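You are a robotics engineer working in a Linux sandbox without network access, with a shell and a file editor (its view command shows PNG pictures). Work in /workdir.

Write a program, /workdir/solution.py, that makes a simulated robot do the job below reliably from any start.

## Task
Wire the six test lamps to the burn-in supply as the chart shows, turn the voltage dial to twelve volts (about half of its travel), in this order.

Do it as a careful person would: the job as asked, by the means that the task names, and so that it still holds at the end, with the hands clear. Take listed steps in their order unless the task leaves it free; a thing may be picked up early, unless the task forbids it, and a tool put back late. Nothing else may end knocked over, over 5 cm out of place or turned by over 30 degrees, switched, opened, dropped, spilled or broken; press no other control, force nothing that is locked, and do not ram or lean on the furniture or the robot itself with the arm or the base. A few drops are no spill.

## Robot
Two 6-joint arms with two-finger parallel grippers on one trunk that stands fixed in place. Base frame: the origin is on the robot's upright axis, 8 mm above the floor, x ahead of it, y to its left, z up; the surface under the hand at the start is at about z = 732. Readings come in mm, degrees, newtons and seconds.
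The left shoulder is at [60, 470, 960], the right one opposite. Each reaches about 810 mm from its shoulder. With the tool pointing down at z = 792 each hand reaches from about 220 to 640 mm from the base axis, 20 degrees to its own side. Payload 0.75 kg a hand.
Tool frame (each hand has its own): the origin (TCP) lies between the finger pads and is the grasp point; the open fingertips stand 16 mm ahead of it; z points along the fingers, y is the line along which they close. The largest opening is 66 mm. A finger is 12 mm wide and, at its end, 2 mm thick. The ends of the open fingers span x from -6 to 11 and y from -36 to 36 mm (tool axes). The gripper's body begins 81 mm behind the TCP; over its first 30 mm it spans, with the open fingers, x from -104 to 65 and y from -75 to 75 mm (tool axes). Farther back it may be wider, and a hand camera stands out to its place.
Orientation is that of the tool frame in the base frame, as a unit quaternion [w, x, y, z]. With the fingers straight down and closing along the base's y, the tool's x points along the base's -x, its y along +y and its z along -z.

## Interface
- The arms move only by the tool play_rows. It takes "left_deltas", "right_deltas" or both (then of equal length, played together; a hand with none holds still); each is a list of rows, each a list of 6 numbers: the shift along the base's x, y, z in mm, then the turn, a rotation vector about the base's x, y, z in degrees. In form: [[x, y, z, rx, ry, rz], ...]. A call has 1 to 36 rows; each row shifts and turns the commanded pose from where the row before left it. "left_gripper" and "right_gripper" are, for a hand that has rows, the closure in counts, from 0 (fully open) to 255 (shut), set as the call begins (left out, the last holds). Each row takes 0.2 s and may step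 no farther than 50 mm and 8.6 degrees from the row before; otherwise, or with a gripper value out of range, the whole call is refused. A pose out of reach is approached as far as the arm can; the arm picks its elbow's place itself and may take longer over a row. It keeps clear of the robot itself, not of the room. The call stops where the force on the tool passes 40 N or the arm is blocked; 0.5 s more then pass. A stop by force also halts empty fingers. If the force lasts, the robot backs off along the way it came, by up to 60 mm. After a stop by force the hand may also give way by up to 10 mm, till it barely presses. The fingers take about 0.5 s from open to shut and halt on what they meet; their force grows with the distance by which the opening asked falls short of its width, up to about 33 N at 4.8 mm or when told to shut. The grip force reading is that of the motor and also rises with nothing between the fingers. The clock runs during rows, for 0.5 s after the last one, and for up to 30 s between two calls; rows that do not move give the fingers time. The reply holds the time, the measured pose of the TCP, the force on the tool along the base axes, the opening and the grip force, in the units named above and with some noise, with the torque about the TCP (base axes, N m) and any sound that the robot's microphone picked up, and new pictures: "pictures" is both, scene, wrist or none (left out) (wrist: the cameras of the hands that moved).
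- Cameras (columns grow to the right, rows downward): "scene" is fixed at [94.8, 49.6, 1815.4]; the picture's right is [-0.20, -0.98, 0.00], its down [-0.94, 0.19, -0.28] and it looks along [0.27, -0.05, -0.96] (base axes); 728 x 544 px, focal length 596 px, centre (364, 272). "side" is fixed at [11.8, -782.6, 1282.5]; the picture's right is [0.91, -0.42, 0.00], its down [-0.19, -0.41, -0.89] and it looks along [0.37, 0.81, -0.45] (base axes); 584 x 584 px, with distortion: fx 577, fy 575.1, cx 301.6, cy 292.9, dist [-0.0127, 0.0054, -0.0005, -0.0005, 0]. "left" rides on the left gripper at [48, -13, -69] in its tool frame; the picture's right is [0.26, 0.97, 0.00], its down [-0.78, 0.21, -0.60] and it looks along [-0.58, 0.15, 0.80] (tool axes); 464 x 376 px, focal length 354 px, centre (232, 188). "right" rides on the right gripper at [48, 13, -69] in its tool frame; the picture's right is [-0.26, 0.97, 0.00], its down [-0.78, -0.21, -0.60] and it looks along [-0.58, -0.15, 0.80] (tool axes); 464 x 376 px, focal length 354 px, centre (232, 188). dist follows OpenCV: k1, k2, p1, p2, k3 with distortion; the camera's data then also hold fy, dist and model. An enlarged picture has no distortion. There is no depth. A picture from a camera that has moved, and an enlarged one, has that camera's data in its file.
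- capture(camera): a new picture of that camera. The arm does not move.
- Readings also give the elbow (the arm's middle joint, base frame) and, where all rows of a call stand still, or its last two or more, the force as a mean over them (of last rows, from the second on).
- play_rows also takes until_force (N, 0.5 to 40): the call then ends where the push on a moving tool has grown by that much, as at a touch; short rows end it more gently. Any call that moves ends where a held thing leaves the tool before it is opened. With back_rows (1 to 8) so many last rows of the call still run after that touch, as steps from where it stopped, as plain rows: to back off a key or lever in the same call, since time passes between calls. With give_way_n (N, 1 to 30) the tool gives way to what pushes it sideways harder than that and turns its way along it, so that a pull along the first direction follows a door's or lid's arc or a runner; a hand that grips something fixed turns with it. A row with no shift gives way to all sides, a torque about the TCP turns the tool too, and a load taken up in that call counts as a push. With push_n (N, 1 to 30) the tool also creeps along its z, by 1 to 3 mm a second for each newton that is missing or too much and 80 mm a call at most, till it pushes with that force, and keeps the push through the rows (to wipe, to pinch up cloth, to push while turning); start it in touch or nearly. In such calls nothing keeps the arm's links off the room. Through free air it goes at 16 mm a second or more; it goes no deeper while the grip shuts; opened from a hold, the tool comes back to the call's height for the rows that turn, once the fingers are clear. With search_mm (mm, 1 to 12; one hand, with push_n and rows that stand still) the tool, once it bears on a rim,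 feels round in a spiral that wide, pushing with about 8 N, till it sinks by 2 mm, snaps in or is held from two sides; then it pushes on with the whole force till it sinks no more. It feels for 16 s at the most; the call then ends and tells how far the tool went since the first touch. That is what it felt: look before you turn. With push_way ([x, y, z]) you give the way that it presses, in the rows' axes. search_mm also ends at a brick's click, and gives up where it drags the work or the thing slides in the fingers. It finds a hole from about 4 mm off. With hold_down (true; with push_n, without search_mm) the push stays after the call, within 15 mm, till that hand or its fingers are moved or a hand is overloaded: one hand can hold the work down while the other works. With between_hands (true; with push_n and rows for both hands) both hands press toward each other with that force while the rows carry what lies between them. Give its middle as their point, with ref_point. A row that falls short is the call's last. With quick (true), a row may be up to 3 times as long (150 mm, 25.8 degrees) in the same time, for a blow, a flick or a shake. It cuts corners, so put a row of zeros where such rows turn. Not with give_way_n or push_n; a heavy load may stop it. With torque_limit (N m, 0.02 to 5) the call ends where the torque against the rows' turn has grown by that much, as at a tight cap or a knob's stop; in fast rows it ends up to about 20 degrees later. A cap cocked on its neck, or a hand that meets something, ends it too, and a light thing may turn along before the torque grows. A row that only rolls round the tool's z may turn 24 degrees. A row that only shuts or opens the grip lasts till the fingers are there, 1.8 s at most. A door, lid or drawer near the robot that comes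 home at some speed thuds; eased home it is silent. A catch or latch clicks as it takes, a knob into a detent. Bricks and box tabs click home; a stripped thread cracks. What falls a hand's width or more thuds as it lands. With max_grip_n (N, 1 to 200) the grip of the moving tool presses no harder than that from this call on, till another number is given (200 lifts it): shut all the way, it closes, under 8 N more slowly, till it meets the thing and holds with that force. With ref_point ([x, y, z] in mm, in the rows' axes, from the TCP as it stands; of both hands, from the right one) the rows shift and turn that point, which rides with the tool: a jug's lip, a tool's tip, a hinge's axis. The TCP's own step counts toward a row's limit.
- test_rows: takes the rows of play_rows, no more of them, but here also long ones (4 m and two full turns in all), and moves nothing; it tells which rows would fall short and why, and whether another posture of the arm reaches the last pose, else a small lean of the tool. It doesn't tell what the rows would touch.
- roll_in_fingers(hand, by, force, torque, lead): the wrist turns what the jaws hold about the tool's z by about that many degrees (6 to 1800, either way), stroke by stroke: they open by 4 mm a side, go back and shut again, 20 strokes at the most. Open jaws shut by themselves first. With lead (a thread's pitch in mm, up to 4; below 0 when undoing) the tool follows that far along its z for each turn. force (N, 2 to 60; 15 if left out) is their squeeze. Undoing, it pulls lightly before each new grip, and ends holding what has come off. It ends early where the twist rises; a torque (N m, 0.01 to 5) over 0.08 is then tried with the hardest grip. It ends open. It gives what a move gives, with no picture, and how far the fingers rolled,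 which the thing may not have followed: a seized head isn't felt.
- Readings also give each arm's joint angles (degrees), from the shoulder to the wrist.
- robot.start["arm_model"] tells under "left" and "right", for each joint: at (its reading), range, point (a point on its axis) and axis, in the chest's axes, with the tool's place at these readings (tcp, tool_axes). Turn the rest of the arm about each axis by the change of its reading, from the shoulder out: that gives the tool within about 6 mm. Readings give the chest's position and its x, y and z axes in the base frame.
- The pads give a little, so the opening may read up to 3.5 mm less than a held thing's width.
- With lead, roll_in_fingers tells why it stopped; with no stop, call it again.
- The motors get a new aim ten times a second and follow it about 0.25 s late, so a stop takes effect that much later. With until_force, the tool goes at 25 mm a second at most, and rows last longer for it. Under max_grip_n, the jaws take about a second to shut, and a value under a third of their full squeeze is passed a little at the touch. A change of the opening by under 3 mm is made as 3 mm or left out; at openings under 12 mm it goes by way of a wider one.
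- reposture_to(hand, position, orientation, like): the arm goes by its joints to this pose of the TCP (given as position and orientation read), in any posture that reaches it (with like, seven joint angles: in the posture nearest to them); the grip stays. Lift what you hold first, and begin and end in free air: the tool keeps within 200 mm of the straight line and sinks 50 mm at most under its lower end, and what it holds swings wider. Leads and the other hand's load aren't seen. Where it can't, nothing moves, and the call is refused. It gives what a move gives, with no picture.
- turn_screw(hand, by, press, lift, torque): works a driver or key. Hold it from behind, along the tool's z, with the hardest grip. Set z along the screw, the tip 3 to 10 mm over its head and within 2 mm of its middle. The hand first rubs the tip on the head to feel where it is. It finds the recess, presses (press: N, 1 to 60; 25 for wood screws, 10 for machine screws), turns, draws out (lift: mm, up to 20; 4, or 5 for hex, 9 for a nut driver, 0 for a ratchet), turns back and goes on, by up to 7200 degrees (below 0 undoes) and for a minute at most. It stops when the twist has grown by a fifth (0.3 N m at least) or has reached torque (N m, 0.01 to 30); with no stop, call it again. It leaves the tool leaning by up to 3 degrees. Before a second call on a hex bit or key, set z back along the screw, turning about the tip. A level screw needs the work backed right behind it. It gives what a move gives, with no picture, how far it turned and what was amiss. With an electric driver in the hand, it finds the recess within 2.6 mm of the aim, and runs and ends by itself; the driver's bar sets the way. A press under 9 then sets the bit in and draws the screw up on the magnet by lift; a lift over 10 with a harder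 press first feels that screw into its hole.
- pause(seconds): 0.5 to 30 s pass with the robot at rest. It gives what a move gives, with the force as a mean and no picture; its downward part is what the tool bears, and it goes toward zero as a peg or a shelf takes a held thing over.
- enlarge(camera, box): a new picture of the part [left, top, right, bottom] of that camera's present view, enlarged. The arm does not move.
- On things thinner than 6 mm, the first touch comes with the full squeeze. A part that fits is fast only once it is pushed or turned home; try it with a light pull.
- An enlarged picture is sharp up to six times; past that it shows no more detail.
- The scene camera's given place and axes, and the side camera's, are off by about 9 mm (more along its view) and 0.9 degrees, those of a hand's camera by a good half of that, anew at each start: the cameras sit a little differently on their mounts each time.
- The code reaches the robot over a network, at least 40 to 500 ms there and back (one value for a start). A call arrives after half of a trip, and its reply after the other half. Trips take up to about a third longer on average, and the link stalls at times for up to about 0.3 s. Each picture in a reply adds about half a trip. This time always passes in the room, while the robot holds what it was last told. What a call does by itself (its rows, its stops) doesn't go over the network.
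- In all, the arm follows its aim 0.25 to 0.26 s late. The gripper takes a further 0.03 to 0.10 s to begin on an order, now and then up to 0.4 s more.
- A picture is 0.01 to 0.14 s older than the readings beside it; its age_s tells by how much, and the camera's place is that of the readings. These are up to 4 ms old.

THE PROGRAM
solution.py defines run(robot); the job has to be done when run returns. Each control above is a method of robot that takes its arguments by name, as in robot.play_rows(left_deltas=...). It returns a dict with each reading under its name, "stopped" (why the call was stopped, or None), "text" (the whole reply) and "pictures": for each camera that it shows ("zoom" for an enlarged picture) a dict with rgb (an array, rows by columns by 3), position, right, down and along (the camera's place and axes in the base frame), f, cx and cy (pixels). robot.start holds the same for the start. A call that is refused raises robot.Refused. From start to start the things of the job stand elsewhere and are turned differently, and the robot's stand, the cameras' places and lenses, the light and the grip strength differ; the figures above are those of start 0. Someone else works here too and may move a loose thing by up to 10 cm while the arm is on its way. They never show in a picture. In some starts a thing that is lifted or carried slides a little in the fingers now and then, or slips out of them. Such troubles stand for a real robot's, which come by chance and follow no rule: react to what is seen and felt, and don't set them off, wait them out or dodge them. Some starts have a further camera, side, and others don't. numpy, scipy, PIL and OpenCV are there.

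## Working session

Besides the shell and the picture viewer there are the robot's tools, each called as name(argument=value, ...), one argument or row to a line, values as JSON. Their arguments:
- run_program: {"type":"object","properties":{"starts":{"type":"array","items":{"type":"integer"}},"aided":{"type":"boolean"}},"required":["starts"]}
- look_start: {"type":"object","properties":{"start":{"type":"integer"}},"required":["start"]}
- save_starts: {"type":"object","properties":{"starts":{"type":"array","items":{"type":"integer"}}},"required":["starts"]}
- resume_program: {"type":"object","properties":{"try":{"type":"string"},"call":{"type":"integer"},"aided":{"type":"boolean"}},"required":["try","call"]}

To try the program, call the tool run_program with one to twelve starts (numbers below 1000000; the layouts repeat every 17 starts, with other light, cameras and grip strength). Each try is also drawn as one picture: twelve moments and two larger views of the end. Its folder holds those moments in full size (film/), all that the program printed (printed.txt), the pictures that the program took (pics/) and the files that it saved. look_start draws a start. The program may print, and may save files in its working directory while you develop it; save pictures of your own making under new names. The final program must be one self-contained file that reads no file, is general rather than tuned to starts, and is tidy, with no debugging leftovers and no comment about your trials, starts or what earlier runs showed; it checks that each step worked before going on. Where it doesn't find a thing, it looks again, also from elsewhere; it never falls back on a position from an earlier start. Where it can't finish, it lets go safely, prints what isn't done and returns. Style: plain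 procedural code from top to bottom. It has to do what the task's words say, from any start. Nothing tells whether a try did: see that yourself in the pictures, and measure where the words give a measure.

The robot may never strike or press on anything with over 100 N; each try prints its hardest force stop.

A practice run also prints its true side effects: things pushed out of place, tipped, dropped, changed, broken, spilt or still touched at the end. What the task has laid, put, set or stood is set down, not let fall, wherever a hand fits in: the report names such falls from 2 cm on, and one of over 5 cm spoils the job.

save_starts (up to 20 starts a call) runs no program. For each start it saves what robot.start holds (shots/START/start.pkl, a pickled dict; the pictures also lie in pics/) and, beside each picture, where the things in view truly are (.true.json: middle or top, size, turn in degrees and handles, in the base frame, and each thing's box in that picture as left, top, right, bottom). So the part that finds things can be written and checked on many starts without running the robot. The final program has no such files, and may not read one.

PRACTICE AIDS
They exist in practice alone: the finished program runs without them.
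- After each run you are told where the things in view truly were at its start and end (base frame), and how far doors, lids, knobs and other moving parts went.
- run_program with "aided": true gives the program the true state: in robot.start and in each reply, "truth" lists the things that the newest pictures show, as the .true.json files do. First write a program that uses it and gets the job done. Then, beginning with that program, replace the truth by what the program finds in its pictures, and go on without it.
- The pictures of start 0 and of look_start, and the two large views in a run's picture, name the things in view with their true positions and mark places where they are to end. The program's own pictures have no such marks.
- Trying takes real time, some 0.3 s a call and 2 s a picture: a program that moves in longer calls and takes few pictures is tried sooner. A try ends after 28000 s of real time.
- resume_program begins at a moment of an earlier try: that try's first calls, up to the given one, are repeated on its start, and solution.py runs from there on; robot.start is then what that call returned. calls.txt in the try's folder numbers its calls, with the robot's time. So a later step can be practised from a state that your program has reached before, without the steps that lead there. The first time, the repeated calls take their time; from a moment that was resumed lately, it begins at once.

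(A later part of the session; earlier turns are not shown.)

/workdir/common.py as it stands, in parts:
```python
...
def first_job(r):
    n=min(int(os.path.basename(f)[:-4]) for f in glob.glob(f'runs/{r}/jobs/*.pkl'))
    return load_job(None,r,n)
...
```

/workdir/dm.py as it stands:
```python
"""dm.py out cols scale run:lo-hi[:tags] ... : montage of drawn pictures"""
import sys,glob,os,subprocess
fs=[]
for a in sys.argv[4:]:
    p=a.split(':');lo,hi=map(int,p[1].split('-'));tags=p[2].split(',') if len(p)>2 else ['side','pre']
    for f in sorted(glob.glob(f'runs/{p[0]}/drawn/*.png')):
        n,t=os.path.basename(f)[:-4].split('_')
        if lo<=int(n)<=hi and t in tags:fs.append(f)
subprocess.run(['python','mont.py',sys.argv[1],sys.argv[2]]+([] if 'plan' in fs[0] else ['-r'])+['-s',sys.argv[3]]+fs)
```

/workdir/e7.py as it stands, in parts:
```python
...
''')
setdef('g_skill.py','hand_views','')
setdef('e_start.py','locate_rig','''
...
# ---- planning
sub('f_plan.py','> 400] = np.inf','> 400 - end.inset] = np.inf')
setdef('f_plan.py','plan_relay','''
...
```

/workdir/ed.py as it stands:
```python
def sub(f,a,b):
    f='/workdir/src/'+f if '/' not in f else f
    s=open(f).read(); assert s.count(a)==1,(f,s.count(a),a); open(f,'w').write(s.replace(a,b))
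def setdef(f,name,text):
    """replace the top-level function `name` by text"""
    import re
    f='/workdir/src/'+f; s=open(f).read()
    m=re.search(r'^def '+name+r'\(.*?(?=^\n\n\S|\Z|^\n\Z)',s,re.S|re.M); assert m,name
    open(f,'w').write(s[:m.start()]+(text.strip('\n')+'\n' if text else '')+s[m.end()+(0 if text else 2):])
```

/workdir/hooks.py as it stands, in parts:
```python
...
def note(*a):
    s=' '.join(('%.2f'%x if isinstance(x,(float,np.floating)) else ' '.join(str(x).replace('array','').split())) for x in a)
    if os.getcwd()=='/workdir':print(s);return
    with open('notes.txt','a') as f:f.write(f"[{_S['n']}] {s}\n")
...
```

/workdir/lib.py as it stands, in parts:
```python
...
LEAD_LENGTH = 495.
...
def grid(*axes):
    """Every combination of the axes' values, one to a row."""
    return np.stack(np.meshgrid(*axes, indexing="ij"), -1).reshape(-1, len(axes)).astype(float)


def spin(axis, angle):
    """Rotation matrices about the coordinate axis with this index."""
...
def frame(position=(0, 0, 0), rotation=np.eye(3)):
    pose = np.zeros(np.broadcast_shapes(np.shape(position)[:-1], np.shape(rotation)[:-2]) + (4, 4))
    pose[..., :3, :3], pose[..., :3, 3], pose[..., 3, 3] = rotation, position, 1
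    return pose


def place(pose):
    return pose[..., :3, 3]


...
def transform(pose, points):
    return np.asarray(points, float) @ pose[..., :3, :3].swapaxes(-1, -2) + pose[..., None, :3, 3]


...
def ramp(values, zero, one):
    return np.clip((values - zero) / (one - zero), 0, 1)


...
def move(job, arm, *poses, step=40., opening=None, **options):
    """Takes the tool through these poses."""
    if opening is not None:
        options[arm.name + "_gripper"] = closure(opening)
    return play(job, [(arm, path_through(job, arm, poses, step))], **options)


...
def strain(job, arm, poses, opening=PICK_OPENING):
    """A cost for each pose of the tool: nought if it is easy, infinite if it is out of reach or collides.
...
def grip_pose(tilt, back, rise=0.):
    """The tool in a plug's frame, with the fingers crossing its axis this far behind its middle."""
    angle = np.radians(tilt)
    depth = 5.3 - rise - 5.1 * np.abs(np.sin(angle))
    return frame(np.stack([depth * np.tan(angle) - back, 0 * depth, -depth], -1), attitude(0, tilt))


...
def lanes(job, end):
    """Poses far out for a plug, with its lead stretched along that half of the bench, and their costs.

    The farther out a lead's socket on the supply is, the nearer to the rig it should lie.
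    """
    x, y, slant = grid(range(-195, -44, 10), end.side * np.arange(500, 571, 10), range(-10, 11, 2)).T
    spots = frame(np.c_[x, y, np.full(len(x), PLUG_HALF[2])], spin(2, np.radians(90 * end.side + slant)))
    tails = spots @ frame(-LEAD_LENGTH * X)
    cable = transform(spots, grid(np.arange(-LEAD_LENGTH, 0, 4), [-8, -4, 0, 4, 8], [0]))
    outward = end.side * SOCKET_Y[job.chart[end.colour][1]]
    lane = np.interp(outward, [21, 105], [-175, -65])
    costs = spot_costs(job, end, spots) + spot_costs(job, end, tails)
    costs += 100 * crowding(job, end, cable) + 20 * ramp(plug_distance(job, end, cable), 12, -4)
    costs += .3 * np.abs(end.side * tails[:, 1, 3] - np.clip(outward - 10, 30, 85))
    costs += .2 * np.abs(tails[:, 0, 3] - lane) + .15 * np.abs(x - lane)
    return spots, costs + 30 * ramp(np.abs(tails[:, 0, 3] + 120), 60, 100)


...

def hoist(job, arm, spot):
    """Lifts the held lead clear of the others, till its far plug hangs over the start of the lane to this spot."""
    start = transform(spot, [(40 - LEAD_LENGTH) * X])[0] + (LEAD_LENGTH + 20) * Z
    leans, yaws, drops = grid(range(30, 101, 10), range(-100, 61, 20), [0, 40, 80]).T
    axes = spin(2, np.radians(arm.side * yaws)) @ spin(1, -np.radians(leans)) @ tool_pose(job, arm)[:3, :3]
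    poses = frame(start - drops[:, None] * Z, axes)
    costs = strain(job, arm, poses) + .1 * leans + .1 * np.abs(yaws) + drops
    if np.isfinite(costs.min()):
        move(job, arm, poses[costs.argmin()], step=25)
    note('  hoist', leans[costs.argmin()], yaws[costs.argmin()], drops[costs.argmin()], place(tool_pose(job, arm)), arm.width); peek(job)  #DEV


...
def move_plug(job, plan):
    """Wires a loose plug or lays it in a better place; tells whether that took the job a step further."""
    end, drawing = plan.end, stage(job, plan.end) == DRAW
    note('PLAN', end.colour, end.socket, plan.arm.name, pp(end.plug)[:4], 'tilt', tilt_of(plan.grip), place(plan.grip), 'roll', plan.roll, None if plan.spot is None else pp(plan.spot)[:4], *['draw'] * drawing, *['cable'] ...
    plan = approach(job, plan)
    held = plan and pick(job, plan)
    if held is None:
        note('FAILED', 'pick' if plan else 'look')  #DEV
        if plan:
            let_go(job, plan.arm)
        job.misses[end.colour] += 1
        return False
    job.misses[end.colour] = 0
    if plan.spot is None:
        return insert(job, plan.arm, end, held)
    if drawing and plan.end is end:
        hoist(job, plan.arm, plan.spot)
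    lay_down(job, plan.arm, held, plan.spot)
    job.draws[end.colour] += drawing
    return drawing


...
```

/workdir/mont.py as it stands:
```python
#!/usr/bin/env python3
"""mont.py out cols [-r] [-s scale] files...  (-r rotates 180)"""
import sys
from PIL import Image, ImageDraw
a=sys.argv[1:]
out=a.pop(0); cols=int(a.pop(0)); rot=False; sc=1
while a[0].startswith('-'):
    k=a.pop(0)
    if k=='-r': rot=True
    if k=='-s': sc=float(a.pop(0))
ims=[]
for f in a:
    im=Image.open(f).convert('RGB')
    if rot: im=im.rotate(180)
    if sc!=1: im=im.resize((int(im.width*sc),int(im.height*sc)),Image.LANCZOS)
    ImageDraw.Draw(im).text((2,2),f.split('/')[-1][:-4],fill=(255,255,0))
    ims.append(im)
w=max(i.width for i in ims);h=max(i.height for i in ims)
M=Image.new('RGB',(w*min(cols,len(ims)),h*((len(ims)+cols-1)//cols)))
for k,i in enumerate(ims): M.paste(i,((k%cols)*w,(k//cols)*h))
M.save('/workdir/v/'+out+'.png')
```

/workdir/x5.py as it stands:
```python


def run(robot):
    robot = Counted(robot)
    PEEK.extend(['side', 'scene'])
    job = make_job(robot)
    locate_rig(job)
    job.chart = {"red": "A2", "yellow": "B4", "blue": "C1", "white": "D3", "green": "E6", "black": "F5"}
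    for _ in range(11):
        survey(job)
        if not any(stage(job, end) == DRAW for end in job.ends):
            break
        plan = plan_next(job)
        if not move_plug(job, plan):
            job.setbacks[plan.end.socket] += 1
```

```bash
cd /workdir && python sm.py -a 019 | cut -c1-150; grep -h hoist runs/019_start67/notes.txt; python dm.py a 3 0.5 019_start51:0-620:plan 019_start53:0-300:plan 019_start63:0-300:plan 019_start67:0-300:plan 019_start64:140-300:plan 019_start66:140-300:plan; python mont.py b 4 -s 0.8 $(ls runs/019_start67/pics/*side.png | tail -7) $(ls runs/019_start51/pics/*side.png | tail -5)
```

```text
== 019_start51
[30] whiDr> (-189,-338,-94) t15 r0 s71(-1,2,0) b70,97(z5 p1) at(-0,-0,-0) w12.0
[56] redAl> (-91,372,87) t20 r0 s84(-1,0,1) b82,88(z6 p5) at(-0,0,-1) w11.7
[83] bluCl>R (-43,240,89) t20 r-21 s81(-1,-0,0) b81,83(z6 p1) at(0,-0,0) w12.0
[109] greEr> (-91,-239,-72) t20 r0 s88(-0,1,0) b88,94(z6 p-1) at(0,-0,-1) w12.0
[135] yelBl>R (-197,123,96) t20 r0 s87(-1,0,1) b88,95(z6 p-1) at(-1,0,-1) w12.0
[161] blaFr> (-142,-268,-85) t10 r0 s63(-1,-0,0) b63,76(z5 p-0) at(0,-0,-0) w12.0
== 019_start53
[30] whiDr> (-98,-344,-88) t25 r0 s78(1,1,0) b78,90(z7 p1) at(0,-1,-0) w11.9
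[56] blaFr> (-132,-234,-88) t20 r0 s64(-2,0,0) b62,69(z6 p-4) at(-0,-1,-0) w11.9
[82] yelBl> (-216,292,91) t20 r21 s86(-1,0,1) b92,91(z6 p5) at(-0,0,0) w11.9
[108] bluCl>R (-26,238,88) t20 r-28 s82(-1,0,0) b82,86(z7 p1) at(-1,-0,1) w11.9
[134] greEr> (-65,-193,-82) t10 r7 s84(1,0,0) b83,92(z7 p-1) at(-0,-1,-0) w11.9
[161] redAl> (-92,360,86) t20 r0 s83(-2,0,1) b82,90(z7 p-1) at(0,-0,1) w11.9
== 019_start63
[30] whiDr> (-160,-342,-94) t20 r0 s79(-0,1,0) b79,95(z7 p1) at(-0,0,-1) w11.8
[52] blaFr> (-102,-228,-86) t20 r0 s67(-1,-5,4) re0r* b63,77(z5 p-2) at(-0,-0,-1) w11.8
[74] redAl> (-127,378,99) t10 r0 s85(-1,1,0) b85,89(z6 p-0) at(-1,-0,-0) w11.8
[96] greEr> (-53,-266,-93) t10 r14 s85(0,-0,0) b85,92(z7 p-0) at(0,-0,0) w11.8
[118] yelBl> (-193,233,85) t15 r0 s88(-1,-0,0) b88,91(z7 p-1) at(-1,0,-0) w11.8
[140] bluCl> (-60,164,97) t10 r-7 s84(-0,0,0) b85,90(z6 p-0) at(1,1,1) w11.8
== 019_start64
[30] whiDr> (-146,-416,-89) t20 r0 s86(-1,1,0) b85,95(z7 p1) at(1,-0,1) w11.8
[56] bluCl>R (-27,249,89) t20 r-28 s79(-1,0,0) b78,86(z7 p-1) at(-1,-0,-0) w11.8
[82] yelBl> (-199,243,88) t20 r0 s88(-3,-1,0) b87,96(z6 p0) at(0,0,-0) w11.8
[109] greEr> (-88,-330,-90) t20 r0 s86(0,-1,0) b86,90(z6 p-1) at(1,-2,0) w11.8
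[136] blaFr> (-48,-244,-87) t15 r14 s65(-3,-8,8) re8r* b64,80(z6 p8) at(-0,-1,0) w11.8
[163] redAl> (-112,378,92) t10 r0 s85(-2,-2,0) b86,92(z6 p-2) at(1,1,0) w11.8
== 019_start66
[30] greEr> (-79,-140,-93) t10 r7 s84(-0,1,0) b84,92(z7 p-0) at(1,1,0) w11.9
[57] bluCl> (-42,278,91) t15 r-14 s84(-1,-1,0) b84,91(z6 p-0) at(-1,-0,0) w11.9
[83] whiDr> (-155,-394,-90) t25 r0 s71(-0,2,0) b70,93(z5 p1) at(0,-0,-0) w11.9
[110] yelBl> (-204,198,92) t10 r0 s88(-1,-1,0) b89,96(z6 p-0) at(-1,1,-1) w11.9
[137] redAl> (-149,348,87) t10 r0 s80(-2,-0,-1) b80,89(z5 p7) at(-1,1,0) w11.9
[163] blaFr> (-144,-310,-94) t25 r0 s59(-1,-1,0) b60,74(z4 p-4) at(1,0,1) w11.9
== 019_start67
[30] whiDr> (-180,-284,-90) t20 r0 s80(-0,-0,0) b79,94(z6 p2) at(-0,0,-0) w11.9
[56] bluCl> (-44,282,90) t15 r-14 s83(-0,0,0) b82,91(z6 p0) at(0,-0,0) w11.9
[82] greEr> (-74,-211,-90) t10 r7 s87(-0,-0,0) b85,93(z7 p-0) at(-0,0,-0) w11.9
[109] redAl> (-104,292,100) t15 r0 s85(-1,1,0) b85,92(z6 p-1) at(-1,0,0) w11.9
[136] blaFr> (-76,-301,-81) t25 r0 s65(-2,-4,3) re0r* b64,73(z5 p-2) at(0,1,-0) w11.9 traced black 5 143 [-203.8 -279. 6.5 104. ]
[174] survey  missing 1 13
[174] yelBl>R (-196,129,103) t10 r0 s91(0,2,0) b91,97(z6 p-2) at(-0,-1,0) w11.9 traced black 5 147 [-206.2 -271. 6.5 104. ]
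[212] survey  missing 1 13
[40] hoist 50.00 -40.00 0.00 [-168.8 -64.7 516.4] 11.90
[66] hoist 40.00 -20.00 0.00 [-38.2 106.2 516.1] 11.90
[93] hoist 60.00 -20.00 0.00 [ -53.2 -105.5 519.7] 11.90
[120] hoist 50.00 -20.00 0.00 [-149.6 86.3 518. ] 11.90
[146] hoist 60.00 -20.00 0.00 [-167.5 -88.1 518.3] 11.90
[184] hoist 60.00 -20.00 0.00 [-127. 59.3 520.4] 11.90
```

View /workdir/v/a.png

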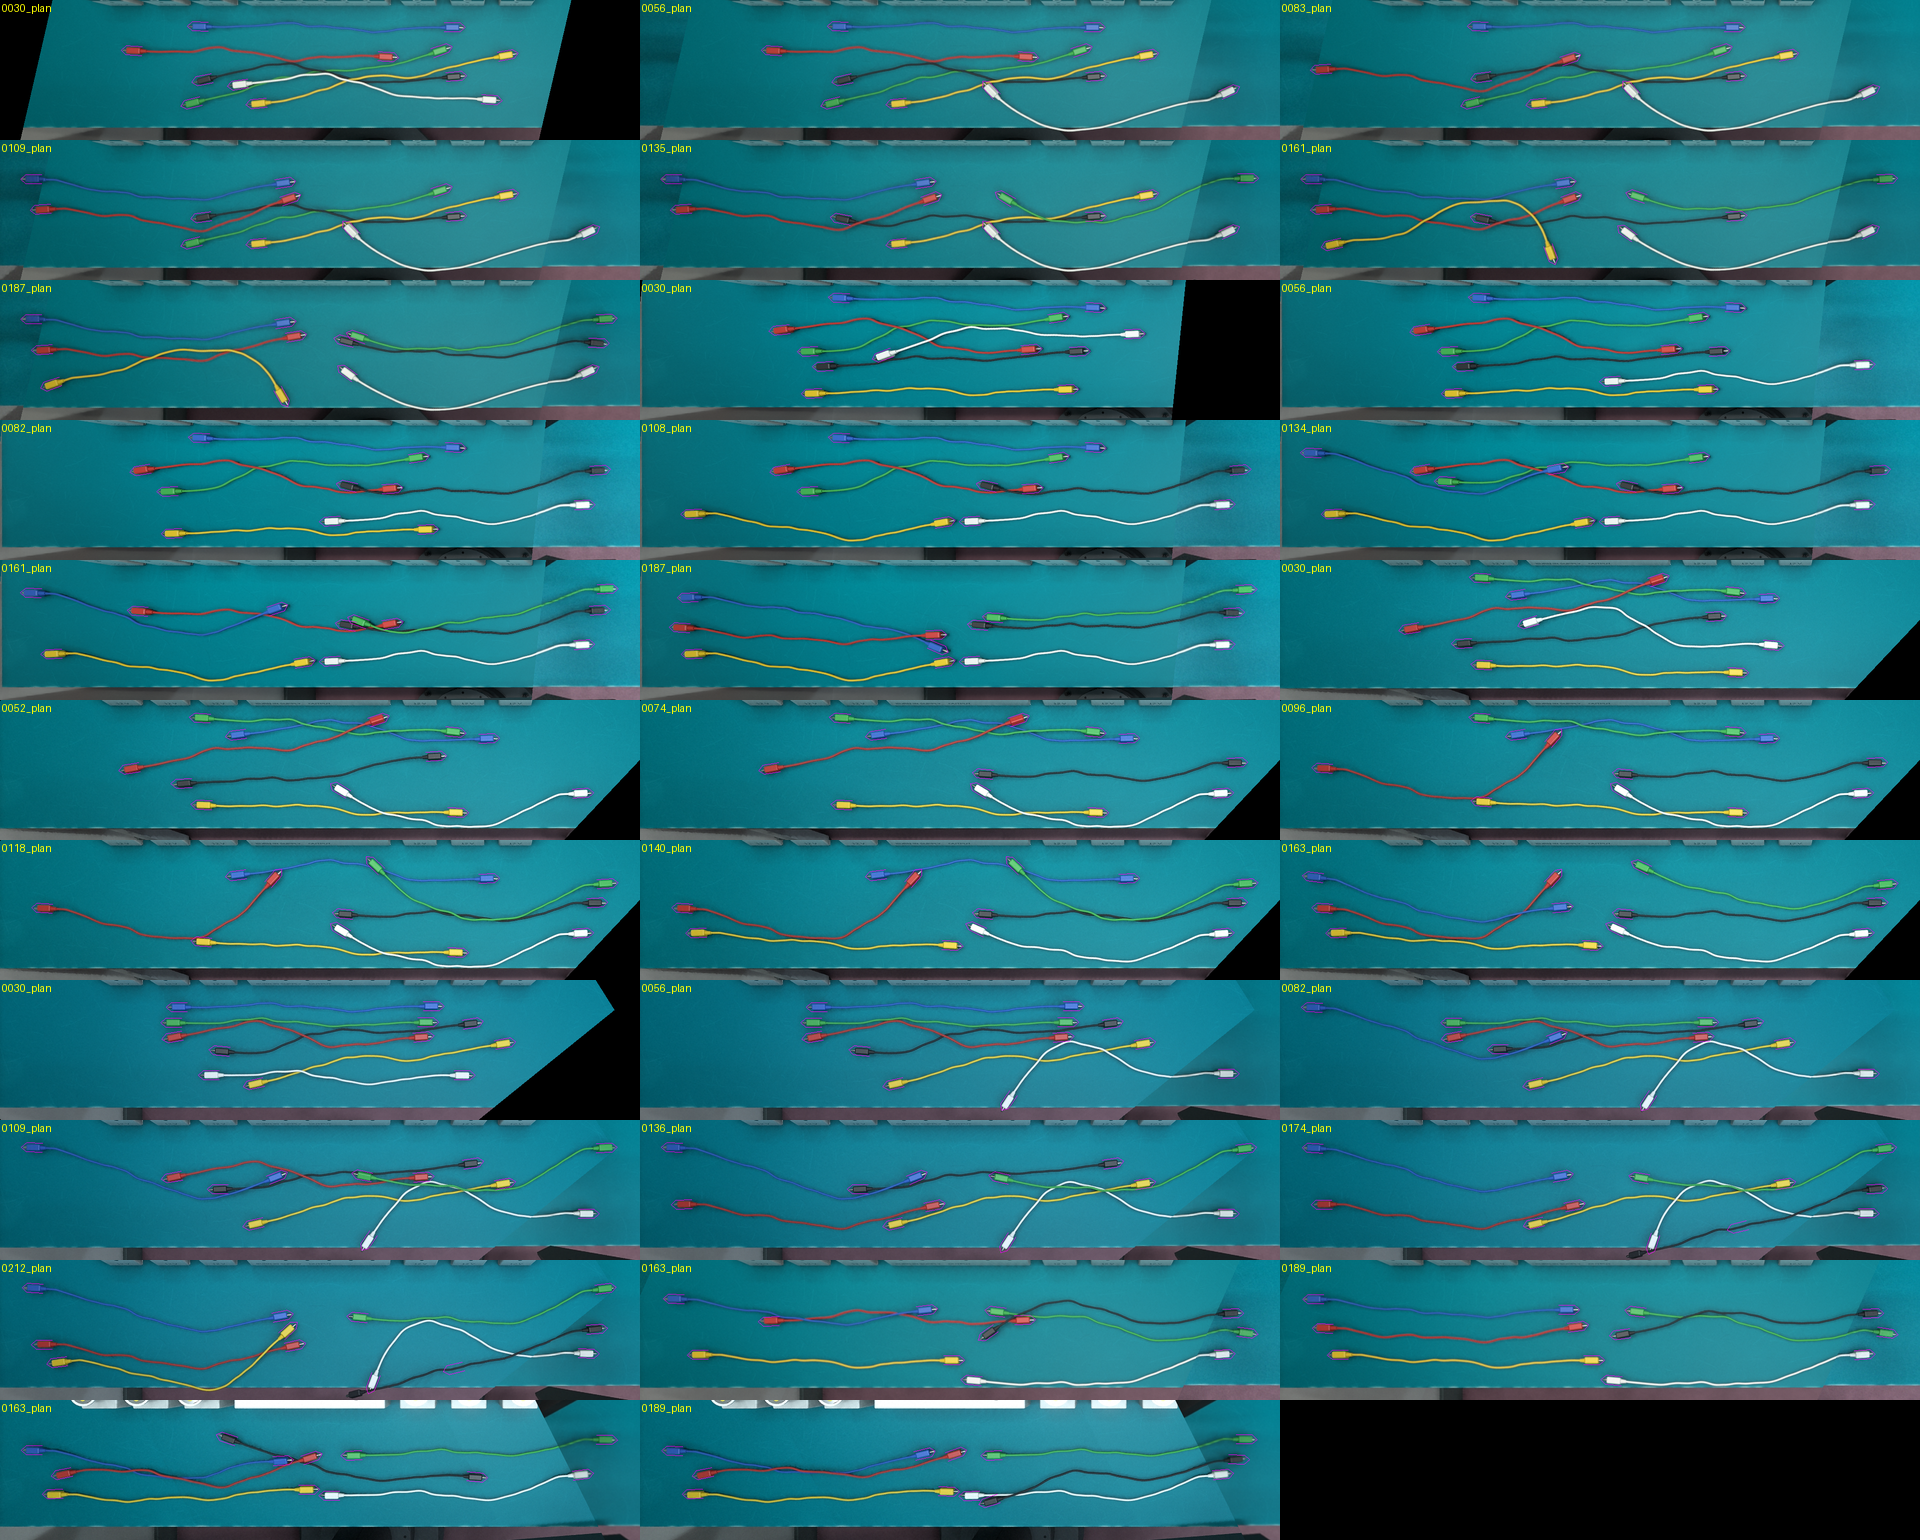

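View /workdir/v/b.png

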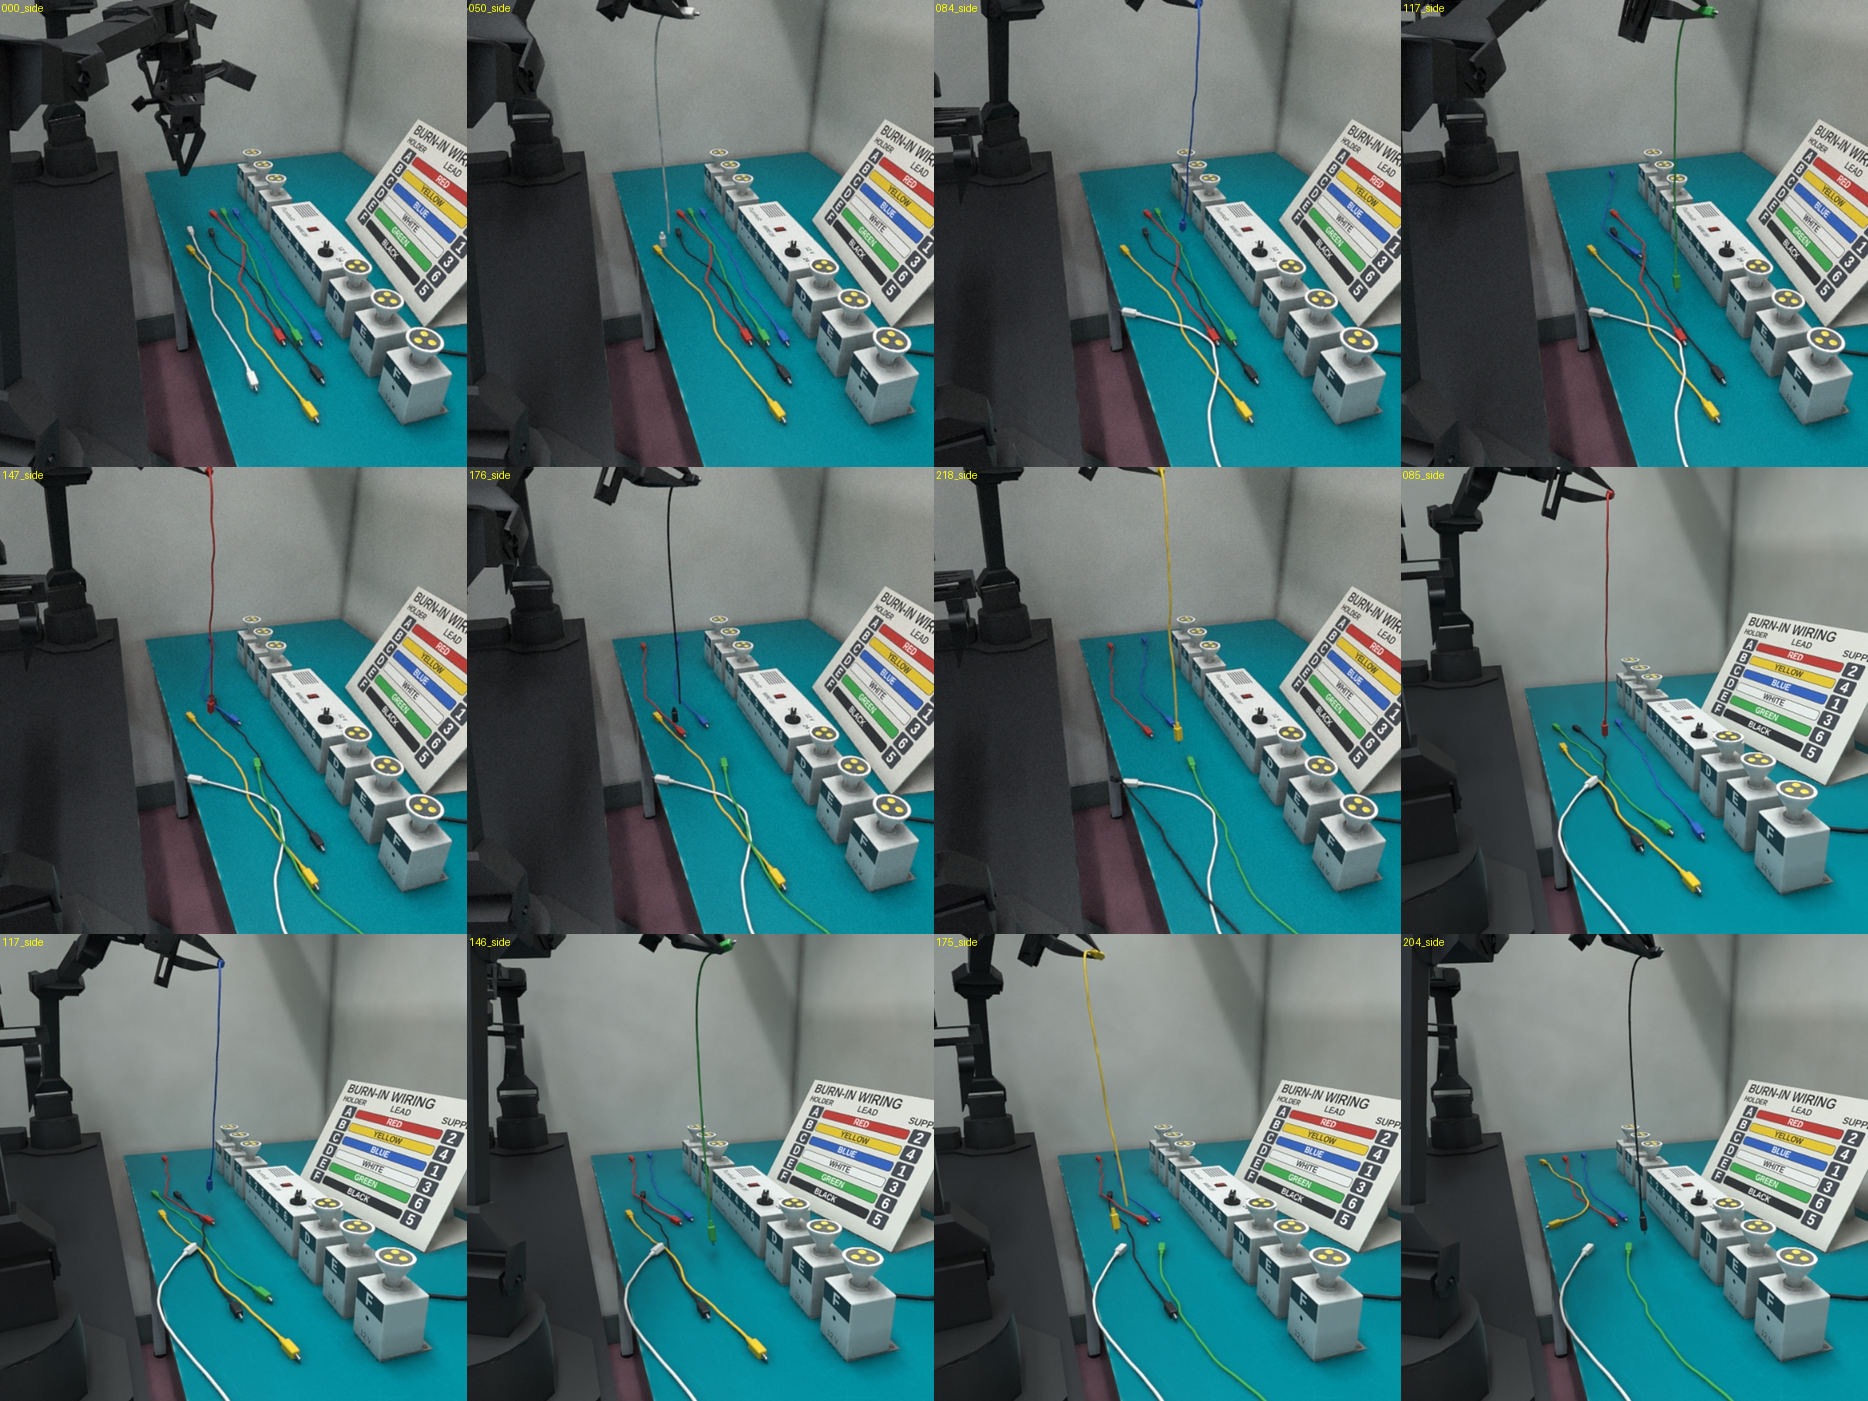

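```bash
cd /workdir && python - <<'E'
from ed import *
setdef('g_skill.py','hoist','''
def hoist(job, arm, held, spot):
    """Lifts the held lead clear of the others and trails it down the lane to this spot, keeping it taut."""
    leans, yaws, shorts = grid(range(30, 101, 10), range(-80, 21, 20), range(0, 121, 30)).T[..., None]
    behind, heights, shares = np.transpose(HOIST_ARC)
    axes = spin(2, np.radians(arm.side * yaws * shares)) @ spin(1, -np.radians(leans * shares))
    places = transform(spot, (shorts * shares ** 8 - behind)[..., None] * X + heights[:, None] * Z)
    places[:, 0, 0] = places[:, 0, 0].clip(-140, -90)
    poses = frame(places, axes @ (spot @ inv(held))[:3, :3])
    costs = (strain(job, arm, poses) + .02 * (leans + np.abs(yaws) + 2 * shorts)).sum(1)
    if np.isfinite(costs.min()):
        move(job, arm, *poses[costs.argmin()], step=22)
    note('  hoist', leans[costs.argmin()], yaws[costs.argmin()], shorts[costs.argmin()], costs.min(), arm.width, place(spot @ frame(-LEAD_LENGTH * X)))  #DEV
''')
sub('g_skill.py','def hoist(','''# The way down for a hoisted plug: how far before its spot, how high, and what share of the hand's lean is left.
HOIST_ARC = ((570, 500, 1), (420, 465, .85), (305, 395, .6), (185, 295, .35), (95, 195, .15), (40, 100, 0))


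def hoist(''')
sub('g_skill.py','hoist(job, plan.arm, plan.spot)','hoist(job, plan.arm, held, plan.spot)')
sub('f_plan.py','[-175, -65]','[-165, -60]')
sub('f_plan.py','30 * ramp(np.abs(tails[:, 0, 3] + 120), 60, 100)','30 * ramp(np.abs(tails[:, 0, 3] + 112), 55, 95)')
sub('f_plan.py','range(-195, -44, 10)','range(-185, -44, 10)')
E
python build.py x5.py; python - <<'E'
from common import *
import lib
lib.move=lambda *a,**k:None
for r in ['018_start51','018_start64','018_start65','018_start66','018_start55']:
    job=first_job(r)
    for arm in job.arms:
        for rev,x in((0,-60),(0,-165),(1,-60)):
            spot=frame((x,arm.side*(570 if x>-100 else 525),6.5),spin(2,arm.side*np.pi/2));g=grip_pose(20,5)@frame(rotation=spin(2,np.pi*rev))
            hoist(job,arm,inv(g),spot)
E
```

```text
hoist [70.] [-40.] [0.] 13.72 66.00 [-60. 75. 6.5]
hoist [80.] [-40.] [0.] 15.34 66.00 [-165. 30. 6.5]
hoist [80.] [-40.] [0.] 14.40 66.00 [-60. 75. 6.5]
hoist [60.] [-40.] [0.] 12.00 66.00 [-60. -75. 6.5]
hoist [70.] [-40.] [0.] 13.44 66.00 [-165. -30. 6.5]
hoist [80.] [-20.] [0.] 12.00 66.00 [-60. -75. 6.5]
hoist [60.] [-40.] [0.] 12.86 66.10 [-60. 75. 6.5]
hoist [70.] [-40.] [0.] 13.20 66.10 [-165. 30. 6.5]
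hoist [80.] [-20.] [0.] 12.24 66.10 [-60. 75. 6.5]
hoist [80.] [-40.] [0.] 14.70 66.10 [-60. -75. 6.5]
hoist [80.] [-60.] [0.] 16.97 66.10 [-165. -30. 6.5]
hoist [80.] [-40.] [0.] 15.28 66.10 [-60. -75. 6.5]
hoist [60.] [-20.] [0.] 9.60 66.10 [-60. 75. 6.5]
hoist [50.] [-40.] [0.] 10.80 66.10 [-165. 30. 6.5]
hoist [60.] [-20.] [0.] 9.60 66.10 [-60. 75. 6.5]
hoist [80.] [-60.] [0.] 16.80 66.10 [-60. -75. 6.5]
hoist [80.] [-60.] [0.] 18.00 66.10 [-165. -30. 6.5]
hoist [80.] [-60.] [0.] 16.80 66.10 [-60. -75. 6.5]
hoist [70.] [-40.] [0.] 13.20 66.00 [-60. 75. 6.5]
hoist [60.] [-60.] [0.] 15.52 66.00 [-165. 30. 6.5]
hoist [70.] [-40.] [0.] 13.20 66.00 [-60. 75. 6.5]
hoist [70.] [-20.] [0.] 10.98 66.00 [-60. -75. 6.5]
hoist [60.] [-40.] [0.] 13.05 66.00 [-165. -30. 6.5]
hoist [70.] [-20.] [0.] 11.61 66.00 [-60. -75. 6.5]
hoist [60.] [-40.] [0.] 12.00 65.90 [-60. 75. 6.5]
hoist [70.] [-40.] [0.] 13.20 65.90 [-165. 30. 6.5]
hoist [60.] [-40.] [0.] 12.00 65.90 [-60. 75. 6.5]
hoist [70.] [-40.] [0.] 13.20 65.90 [-60. -75. 6.5]
hoist [60.] [-60.] [0.] 14.54 65.90 [-165. -30. 6.5]
hoist [70.] [-40.] [0.] 13.20 65.90 [-60. -75. 6.5]
```

run_program(
  starts=[51,67,63,58,59,60,61,62],
)

```text
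start 51: the program ran to its end; ended at 439 s after 178 calls; force stops 0; side effects: none; picture: runs/020_start51/film.png
truly, at the start (base frame, mm): red lead middle [380.0, 93.0, 751.0]; red plug middle [390.0, 344.0, 755.0], turned -97.0 degrees; red plug middle [370.0, -158.0, 755.0], turned -35.0 degrees; yellow lead middle [326.0, -150.0, 752.0]; yellow plug middle [281.0, 96.0, 755.0], turned -5.0 degrees; yellow plug middle [369.0, -397.0, 755.0], turned -101.0 degrees; blue lead middle [432.0, -40.0, 751.0]; blue plug middle [436.0, 212.0, 755.0], turned -75.0 degrees; blue plug middle [426.0, -292.0, 755.0], turned -77.0 degrees; white lead middle [310.0, -115.0, 754.0]; white plug middle [319.0, 133.0, 755.0], turned -84.0 degrees; white plug middle [281.0, -363.0, 755.0], turned 175.0 degrees; green lead middle [335.0, -19.0, 751.0]; green plug middle [284.0, 228.0, 755.0], turned -10.0 degrees; green plug middle [380.0, -266.0, 755.0], turned -48.0 degrees; black lead middle [337.0, -43.0, 752.0]
truly, at the end (base frame, mm): red lead middle [357.0, 269.0, 751.0]; red plug middle [358.0, 521.0, 755.0], turned -87.0 degrees; red plug middle [367.0, 17.0, 755.0], turned 168.0 degrees; yellow lead middle [340.0, 273.0, 753.0]; yellow plug middle [297.0, 510.0, 755.0], turned -65.0 degrees; yellow plug middle [246.0, 77.0, 755.0], turned -86.0 degrees; blue lead middle [397.0, 292.0, 751.0]; blue plug middle [420.0, 542.0, 755.0], turned -92.0 degrees; blue plug middle [386.0, 40.0, 755.0], turned -4.0 degrees; white lead middle [313.0, -284.0, 751.0]; white plug middle [322.0, -38.0, 755.0], turned -165.0 degrees; white plug middle [300.0, -528.0, 755.0], turned -53.0 degrees; green lead middle [385.0, -355.0, 751.0]; green plug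 middle [367.0, -106.0, 755.0], turned 17.0 degrees; green plug middle [401.0, -604.0, 755.0], turned -94.0 degrees; black lead middle [351.0, -327.0, 751.0]

start 67: the program ran to its end; ended at 503 s after 193 calls; force stops 0; side effects: bi blue lead a on the floor; bi blue lead b on the floor; picture: runs/020_start67/film.png
truly, at the start (base frame, mm): red lead middle [417.0, 72.0, 735.0]; red plug middle [404.0, 317.0, 738.0], turned -129.0 degrees; red plug middle [419.0, -174.0, 738.0], turned -95.0 degrees; yellow lead middle [371.0, -91.0, 734.0]; yellow plug middle [316.0, 153.0, 738.0], turned 73.0 degrees; yellow plug middle [411.0, -338.0, 738.0], turned -65.0 degrees; blue lead middle [473.0, 59.0, 734.0]; blue plug middle [464.0, 311.0, 738.0], turned -71.0 degrees; blue plug middle [482.0, -193.0, 738.0], turned -73.0 degrees; white lead middle [335.0, -9.0, 735.0]; white plug middle [330.0, 242.0, 738.0], turned 11.0 degrees; white plug middle [346.0, -259.0, 738.0], turned -105.0 degrees; green lead middle [441.0, 69.0, 734.0]; green plug middle [432.0, 320.0, 738.0], turned -68.0 degrees; green plug middle [449.0, -183.0, 738.0], turned -52.0 degrees; black lead middle [417.0, -24.0, 734.0]
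truly, at the end (base frame, mm): red lead middle [392.0, 327.0, 735.0]; red plug middle [379.0, 577.0, 739.0], turned -78.0 degrees; red plug middle [408.0, 76.0, 738.0], turned 21.0 degrees; yellow lead middle [320.0, 294.0, 734.0]; yellow plug middle [334.0, 544.0, 738.0], turned -87.0 degrees; yellow plug middle [333.0, 44.0, 738.0], turned 19.0 degrees; blue lead middle [282.0, 308.0, -4.0]; blue plug middle [177.0, 283.0, -2.0], turned 57.0 degrees; blue plug middle [219.0, 227.0, -1.0], turned -175.0 degrees; white lead middle [352.0, -273.0, 734.0]; white plug middle [343.0, -22.0, 738.0], turned -16.0 degrees; white plug middle [370.0, -524.0, 738.0], turned -89.0 degrees; green lead middle [447.0, -293.0, 734.0]; green plug middle [421.0, -43.0, 738.0], turned 105.0 degrees; green plug middle [491.0, -540.0, 738.0], turned -87.0 degrees; black lead middle [394.0, -276.0, 734.0]

start 63: the program ran to its end; ended at 354 s after 157 calls; force stops 0; side effects: none; picture: runs/020_start63/film.png
truly, at the start (base frame, mm): red lead middle [424.0, 152.0, 734.0]; red plug middle [364.0, 396.0, 737.0], turned -174.0 degrees; red plug middle [494.0, -87.0, 739.0], turned 20.0 degrees; yellow lead middle [311.0, -5.0, 733.0]; yellow plug middle [301.0, 247.0, 737.0], turned -61.0 degrees; yellow plug middle [321.0, -256.0, 737.0], turned -54.0 degrees; blue lead middle [472.0, -59.0, 733.0]; blue plug middle [446.0, 188.0, 737.0], turned 119.0 degrees; blue plug middle [472.0, -308.0, 737.0], turned 165.0 degrees; white lead middle [398.0, -79.0, 734.0]; white plug middle [393.0, 160.0, 737.0], turned -130.0 degrees; white plug middle [380.0, -323.0, 737.0], turned -114.0 degrees; green lead middle [476.0, 11.0, 735.0]; green plug middle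 [475.0, 262.0, 737.0], turned 39.0 degrees; green plug middle [481.0, -240.0, 737.0], turned -89.0 degrees; black lead middle [380.0, 40.0, 733.0]
truly, at the end (base frame, mm): red lead middle [378.0, 317.0, 733.0]; red plug middle [365.0, 568.0, 737.0], turned -86.0 degrees; red plug middle [397.0, 65.0, 737.0], turned 17.0 degrees; yellow lead middle [323.0, 283.0, 733.0]; yellow plug middle [317.0, 535.0, 737.0], turned -85.0 degrees; yellow plug middle [337.0, 32.0, 737.0], turned -18.0 degrees; blue lead middle [413.0, 340.0, 733.0]; blue plug middle [413.0, 592.0, 737.0], turned -83.0 degrees; blue plug middle [416.0, 88.0, 737.0], turned 18.0 degrees; white lead middle [330.0, -258.0, 733.0]; white plug middle [296.0, -10.0, 737.0], turned -107.0 degrees; white plug middle [388.0, -500.0, 737.0], turned -37.0 degrees; green lead middle [436.0, -298.0, 733.0]; green plug middle [397.0, -49.0, 737.0], turned 97.0 degrees; green plug middle [480.0, -546.0, 737.0], turned -59.0 degrees; black lead middle [392.0, -282.0, 733.0]

start 58: the program ran to its end; ended at 401 s after 179 calls; force stops 0; side effects: none; picture: runs/020_start58/film.png
truly, at the start (base frame, mm): red lead middle [367.0, 87.0, 739.0]; red plug middle [362.0, 338.0, 743.0], turned -103.0 degrees; red plug middle [370.0, -165.0, 743.0], turned 138.0 degrees; yellow lead middle [276.0, -74.0, 739.0]; yellow plug middle [278.0, 178.0, 743.0], turned -64.0 degrees; yellow plug middle [275.0, -325.0, 743.0], turned -57.0 degrees; blue lead middle [413.0, 18.0, 740.0]; blue plug middle [424.0, 269.0, 743.0], turned -21.0 degrees; blue plug middle [402.0, -234.0, 743.0], turned -79.0 degrees; white lead middle [322.0, -100.0, 739.0]; white plug middle [313.0, 151.0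, 743.0], turned -81.0 degrees; white plug middle [331.0, -352.0, 743.0], turned -48.0 degrees; green lead middle [396.0, 109.0, 740.0]; green plug middle [402.0, 361.0, 743.0], turned 56.0 degrees; green plug middle [370.0, -139.0, 754.0], turned 91.0 degrees; black lead middle [345.0, 3.0, 739.0]
truly, at the end (base frame, mm): red lead middle [364.0, 355.0, 740.0]; red plug middle [353.0, 604.0, 743.0], turned -79.0 degrees; red plug middle [389.0, 107.0, 743.0], turned -33.0 degrees; yellow lead middle [292.0, 326.0, 740.0]; yellow plug middle [297.0, 576.0, 744.0], turned -88.0 degrees; yellow plug middle [330.0, 80.0, 743.0], turned 107.0 degrees; blue lead middle [387.0, 362.0, 740.0]; blue plug middle [406.0, 613.0, 743.0], turned -87.0 degrees; blue plug middle [372.0, 110.0, 743.0], turned -67.0 degrees; white lead middle [310.0, -232.0, 740.0]; white plug middle [299.0, 18.0, 743.0], turned 174.0 degrees; white plug middle [332.0, -480.0, 744.0], turned -88.0 degrees; green lead middle [400.0, -280.0, 739.0]; green plug middle [390.0, -30.0, 743.0], turned 70.0 degrees; green plug middle [446.0, -525.0, 743.0], turned -49.0 degrees; black lead middle [357.0, -260.0, 739.0]

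start 59: the program ran to its end; ended at 495 s after 214 calls; force stops 0; side effects: none; picture: runs/020_start59/film.png
truly, at the start (base frame, mm): red lead middle [351.0, 123.0, 741.0]; red plug middle [324.0, 371.0, 742.0], turned -123.0 degrees; red plug middle [375.0, -126.0, 755.0], turned 2.0 degrees; yellow lead middle [234.0, 23.0, 738.0]; yellow plug middle [229.0, 275.0, 742.0], turned -62.0 degrees; yellow plug middle [240.0, -229.0, 742.0], turned -55.0 degrees; blue lead middle [418.0, 50.0, 738.0]; blue plug middle [420.0, 302.0, 742.0], turned -74.0 degrees; blue plug middle [415.0, -202.0, 742.0], turned -76.0 degrees; white lead middle [270.0, 50.0, 738.0]; white plug middle [258.0, 301.0, 742.0], turned -81.0 degrees; white plug middle [283.0, -202.0, 742.0], turned -48.0 degrees; green lead middle [370.0, 135.0, 738.0]; green plug middle [372.0, 387.0, 742.0], turned -90.0 degrees; green plug middle [367.0, -116.0, 742.0], turned 10.0 degrees; black lead middle [351.0, -18.0, 741.0]
truly, at the end (base frame, mm): red lead middle [345.0, 378.0, 742.0]; red plug middle [337.0, 629.0, 743.0], turned 4.0 degrees; red plug middle [323.0, 128.0, 742.0], turned 170.0 degrees; yellow lead middle [283.0, 354.0, 739.0]; yellow plug middle [284.0, 606.0, 743.0], turned -88.0 degrees; yellow plug middle [294.0, 102.0, 742.0], turned 21.0 degrees; blue lead middle [313.0, 368.0, 739.0]; blue plug middle [388.0, 604.0, 742.0], turned -93.0 degrees; blue plug middle [262.0, 129.0, 742.0], turned -101.0 degrees; white lead middle [276.0, -202.0, 739.0]; white plug middle [260.0, 49.0, 742.0], turned 111.0 degrees; white plug middle [298.0, -453.0, 743.0], turned -90.0 degrees; green lead middle [413.0, -247.0, 739.0]; green plug middle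 [350.0, -26.0, 742.0], turned -160.0 degrees; green plug middle [403.0, -491.0, 743.0], turned -91.0 degrees; black lead middle [396.0, -288.0, 741.0]

start 60: the program ran to its end; ended at 418 s after 158 calls; force stops 0; side effects: none; picture: runs/020_start60/film.png
truly, at the start (base frame, mm): red lead middle [376.0, 62.0, 749.0]; red plug middle [374.0, 314.0, 752.0], turned -104.0 degrees; red plug middle [377.0, -189.0, 752.0], turned -47.0 degrees; yellow lead middle [293.0, -2.0, 749.0]; yellow plug middle [308.0, 249.0, 752.0], turned -67.0 degrees; yellow plug middle [277.0, -254.0, 752.0], turned -60.0 degrees; blue lead middle [473.0, 59.0, 749.0]; blue plug middle [480.0, 310.0, 752.0], turned -75.0 degrees; blue plug middle [465.0, -193.0, 752.0], turned -77.0 degrees; white lead middle [328.0, -106.0, 749.0]; white plug middle [357.0, 143.0, 753.0], turned -104.0 degrees; white plug middle [308.0, -358.0, 752.0], turned 67.0 degrees; green lead middle [426.0, 98.0, 749.0]; green plug middle [419.0, 349.0, 752.0], turned -83.0 degrees; green plug middle [432.0, -154.0, 752.0], turned -50.0 degrees; black lead middle [348.0, -27.0, 749.0]
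truly, at the end (base frame, mm): red lead middle [382.0, 311.0, 749.0]; red plug middle [397.0, 563.0, 753.0], turned -87.0 degrees; red plug middle [371.0, 60.0, 752.0], turned 52.0 degrees; yellow lead middle [327.0, 296.0, 749.0]; yellow plug middle [347.0, 547.0, 753.0], turned -91.0 degrees; yellow plug middle [313.0, 44.0, 752.0], turned 29.0 degrees; blue lead middle [433.0, 332.0, 749.0]; blue plug middle [446.0, 584.0, 752.0], turned -105.0 degrees; blue plug middle [421.0, 81.0, 752.0], turned 52.0 degrees; white lead middle [281.0, -258.0, 749.0]; white plug middle [277.0, -8.0, 752.0], turned -98.0 degrees; white plug middle [318.0, -504.0, 753.0], turned -92.0 degrees; green lead middle [406.0, -304.0, 749.0]; green plug middle [397.0, -53.0, 752.0], turned 108.0 degrees; green plug middle [418.0, -555.0, 752.0], turned -58.0 degrees; black lead middle [344.0, -285.0, 749.0]

start 61: the program ran to its end; ended at 315 s after 137 calls; force stops 0; side effects: none; picture: runs/020_start61/film.png
truly, at the start (base frame, mm): red lead middle [436.0, 204.0, 740.0]; red plug middle [480.0, 451.0, 743.0], turned -101.0 degrees; red plug middle [393.0, -43.0, 743.0], turned -77.0 degrees; yellow lead middle [317.0, -48.0, 741.0]; yellow plug middle [288.0, 202.0, 743.0], turned 6.0 degrees; yellow plug middle [350.0, -296.0, 743.0], turned -100.0 degrees; blue lead middle [447.0, 60.0, 740.0]; blue plug middle [472.0, 311.0, 743.0], turned -175.0 degrees; blue plug middle [423.0, -190.0, 743.0], turned -82.0 degrees; white lead middle [337.0, 163.0, 741.0]; white plug middle [352.0, 414.0, 743.0], turned 84.0 degrees; white plug middle [339.0, -88.0, 743.0], turned -81.0 degrees; green lead middle [448.0, 170.0, 741.0]; green plug middle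 [434.0, 414.0, 743.0], turned -19.0 degrees; green plug middle [411.0, -60.0, 744.0], turned -133.0 degrees; black lead middle [331.0, 45.0, 740.0]
truly, at the end (base frame, mm): red lead middle [385.0, 543.0, 742.0]; red plug middle [376.0, 505.0, 746.0], turned 47.0 degrees; red plug middle [445.0, 359.0, 743.0], turned -4.0 degrees; yellow lead middle [385.0, 380.0, 740.0]; yellow plug middle [398.0, 632.0, 743.0], turned -110.0 degrees; yellow plug middle [376.0, 128.0, 743.0], turned 43.0 degrees; blue lead middle [425.0, 409.0, 741.0]; blue plug middle [439.0, 661.0, 744.0], turned -89.0 degrees; blue plug middle [414.0, 158.0, 743.0], turned 63.0 degrees; white lead middle [329.0, -178.0, 740.0]; white plug middle [336.0, 74.0, 743.0], turned 116.0 degrees; white plug middle [337.0, -428.0, 744.0], turned -95.0 degrees; green lead middle [383.0, -222.0, 740.0]; green plug middle [344.0, 27.0, 743.0], turned 105.0 degrees; green plug middle [426.0, -470.0, 743.0], turned -59.0 degrees; black lead middle [362.0, -198.0, 741.0]

start 62: the program ran to its end; ended at 363 s after 158 calls; force stops 0; side effects: none; picture: runs/020_start62/film.png
truly, at the start (base frame, mm): red lead middle [339.0, 63.0, 738.0]; red plug middle [357.0, 314.0, 740.0], turned 91.0 degrees; red plug middle [355.0, -185.0, 741.0], turned -75.0 degrees; yellow lead middle [305.0, -116.0, 737.0]; yellow plug middle [292.0, 136.0, 740.0], turned -56.0 degrees; yellow plug middle [322.0, -367.0, 740.0], turned 0.0 degrees; blue lead middle [451.0, -39.0, 737.0]; blue plug middle [474.0, 212.0, 740.0], turned -79.0 degrees; blue plug middle [427.0, -290.0, 740.0], turned -81.0 degrees; white lead middle [284.0, -52.0, 738.0]; white plug middle [330.0, 193.0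, 740.0], turned 85.0 degrees; white plug middle [261.0, -297.0, 740.0], turned -92.0 degrees; green lead middle [413.0, 14.0, 737.0]; green plug middle [440.0, 264.0, 740.0], turned -90.0 degrees; green plug middle [385.0, -237.0, 740.0], turned -57.0 degrees; black lead middle [344.0, -9.0, 737.0]
truly, at the end (base frame, mm): red lead middle [393.0, 306.0, 737.0]; red plug middle [421.0, 556.0, 741.0], turned -93.0 degrees; red plug middle [368.0, 55.0, 740.0], turned -34.0 degrees; yellow lead middle [332.0, 289.0, 737.0]; yellow plug middle [365.0, 539.0, 741.0], turned -94.0 degrees; yellow plug middle [310.0, 38.0, 740.0], turned 58.0 degrees; blue lead middle [426.0, 322.0, 737.0]; blue plug middle [467.0, 571.0, 741.0], turned -96.0 degrees; blue plug middle [387.0, 74.0, 740.0], turned 48.0 degrees; white lead middle [307.0, -297.0, 737.0]; white plug middle [316.0, -47.0, 740.0], turned -90.0 degrees; white plug middle [275.0, -545.0, 740.0], turned -77.0 degrees; green lead middle [374.0, -313.0, 737.0]; green plug middle [377.0, -61.0, 740.0], turned 111.0 degrees; green plug middle [375.0, -564.0, 741.0], turned -98.0 degrees; black lead middle [334.0, -289.0, 737.0]
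```

```bash
cd /workdir; python sm.py 020 | cut -c1-150; python dm.py a 3 0.5 020_start51:0-620:plan 020_start67:0-300:plan 020_start63:100-300:plan 020_start58:100-300:plan 020_start59:100-300:plan 020_start60:100-300:plan 020_start61:100-300:plan 020_start62:100-300:plan
```

```text
== 020_start51
[152] blaFr> (-145,-267,-90) t10 r0 s72(-0,-0,1) re9r* b69,68(z5 p7) at(-0,1,-0) w11.7
== 020_start58
[94] greEr> (-115,-181,-101) t10 r0 s85(-2,-2,8) re11r* b90,94(z18 p-2) at(1,2,0) w12.0
== 020_start59
== 020_start60
== 020_start61
== 020_start62
== 020_start63
== 020_start67
[193] survey  missing 2 13
```

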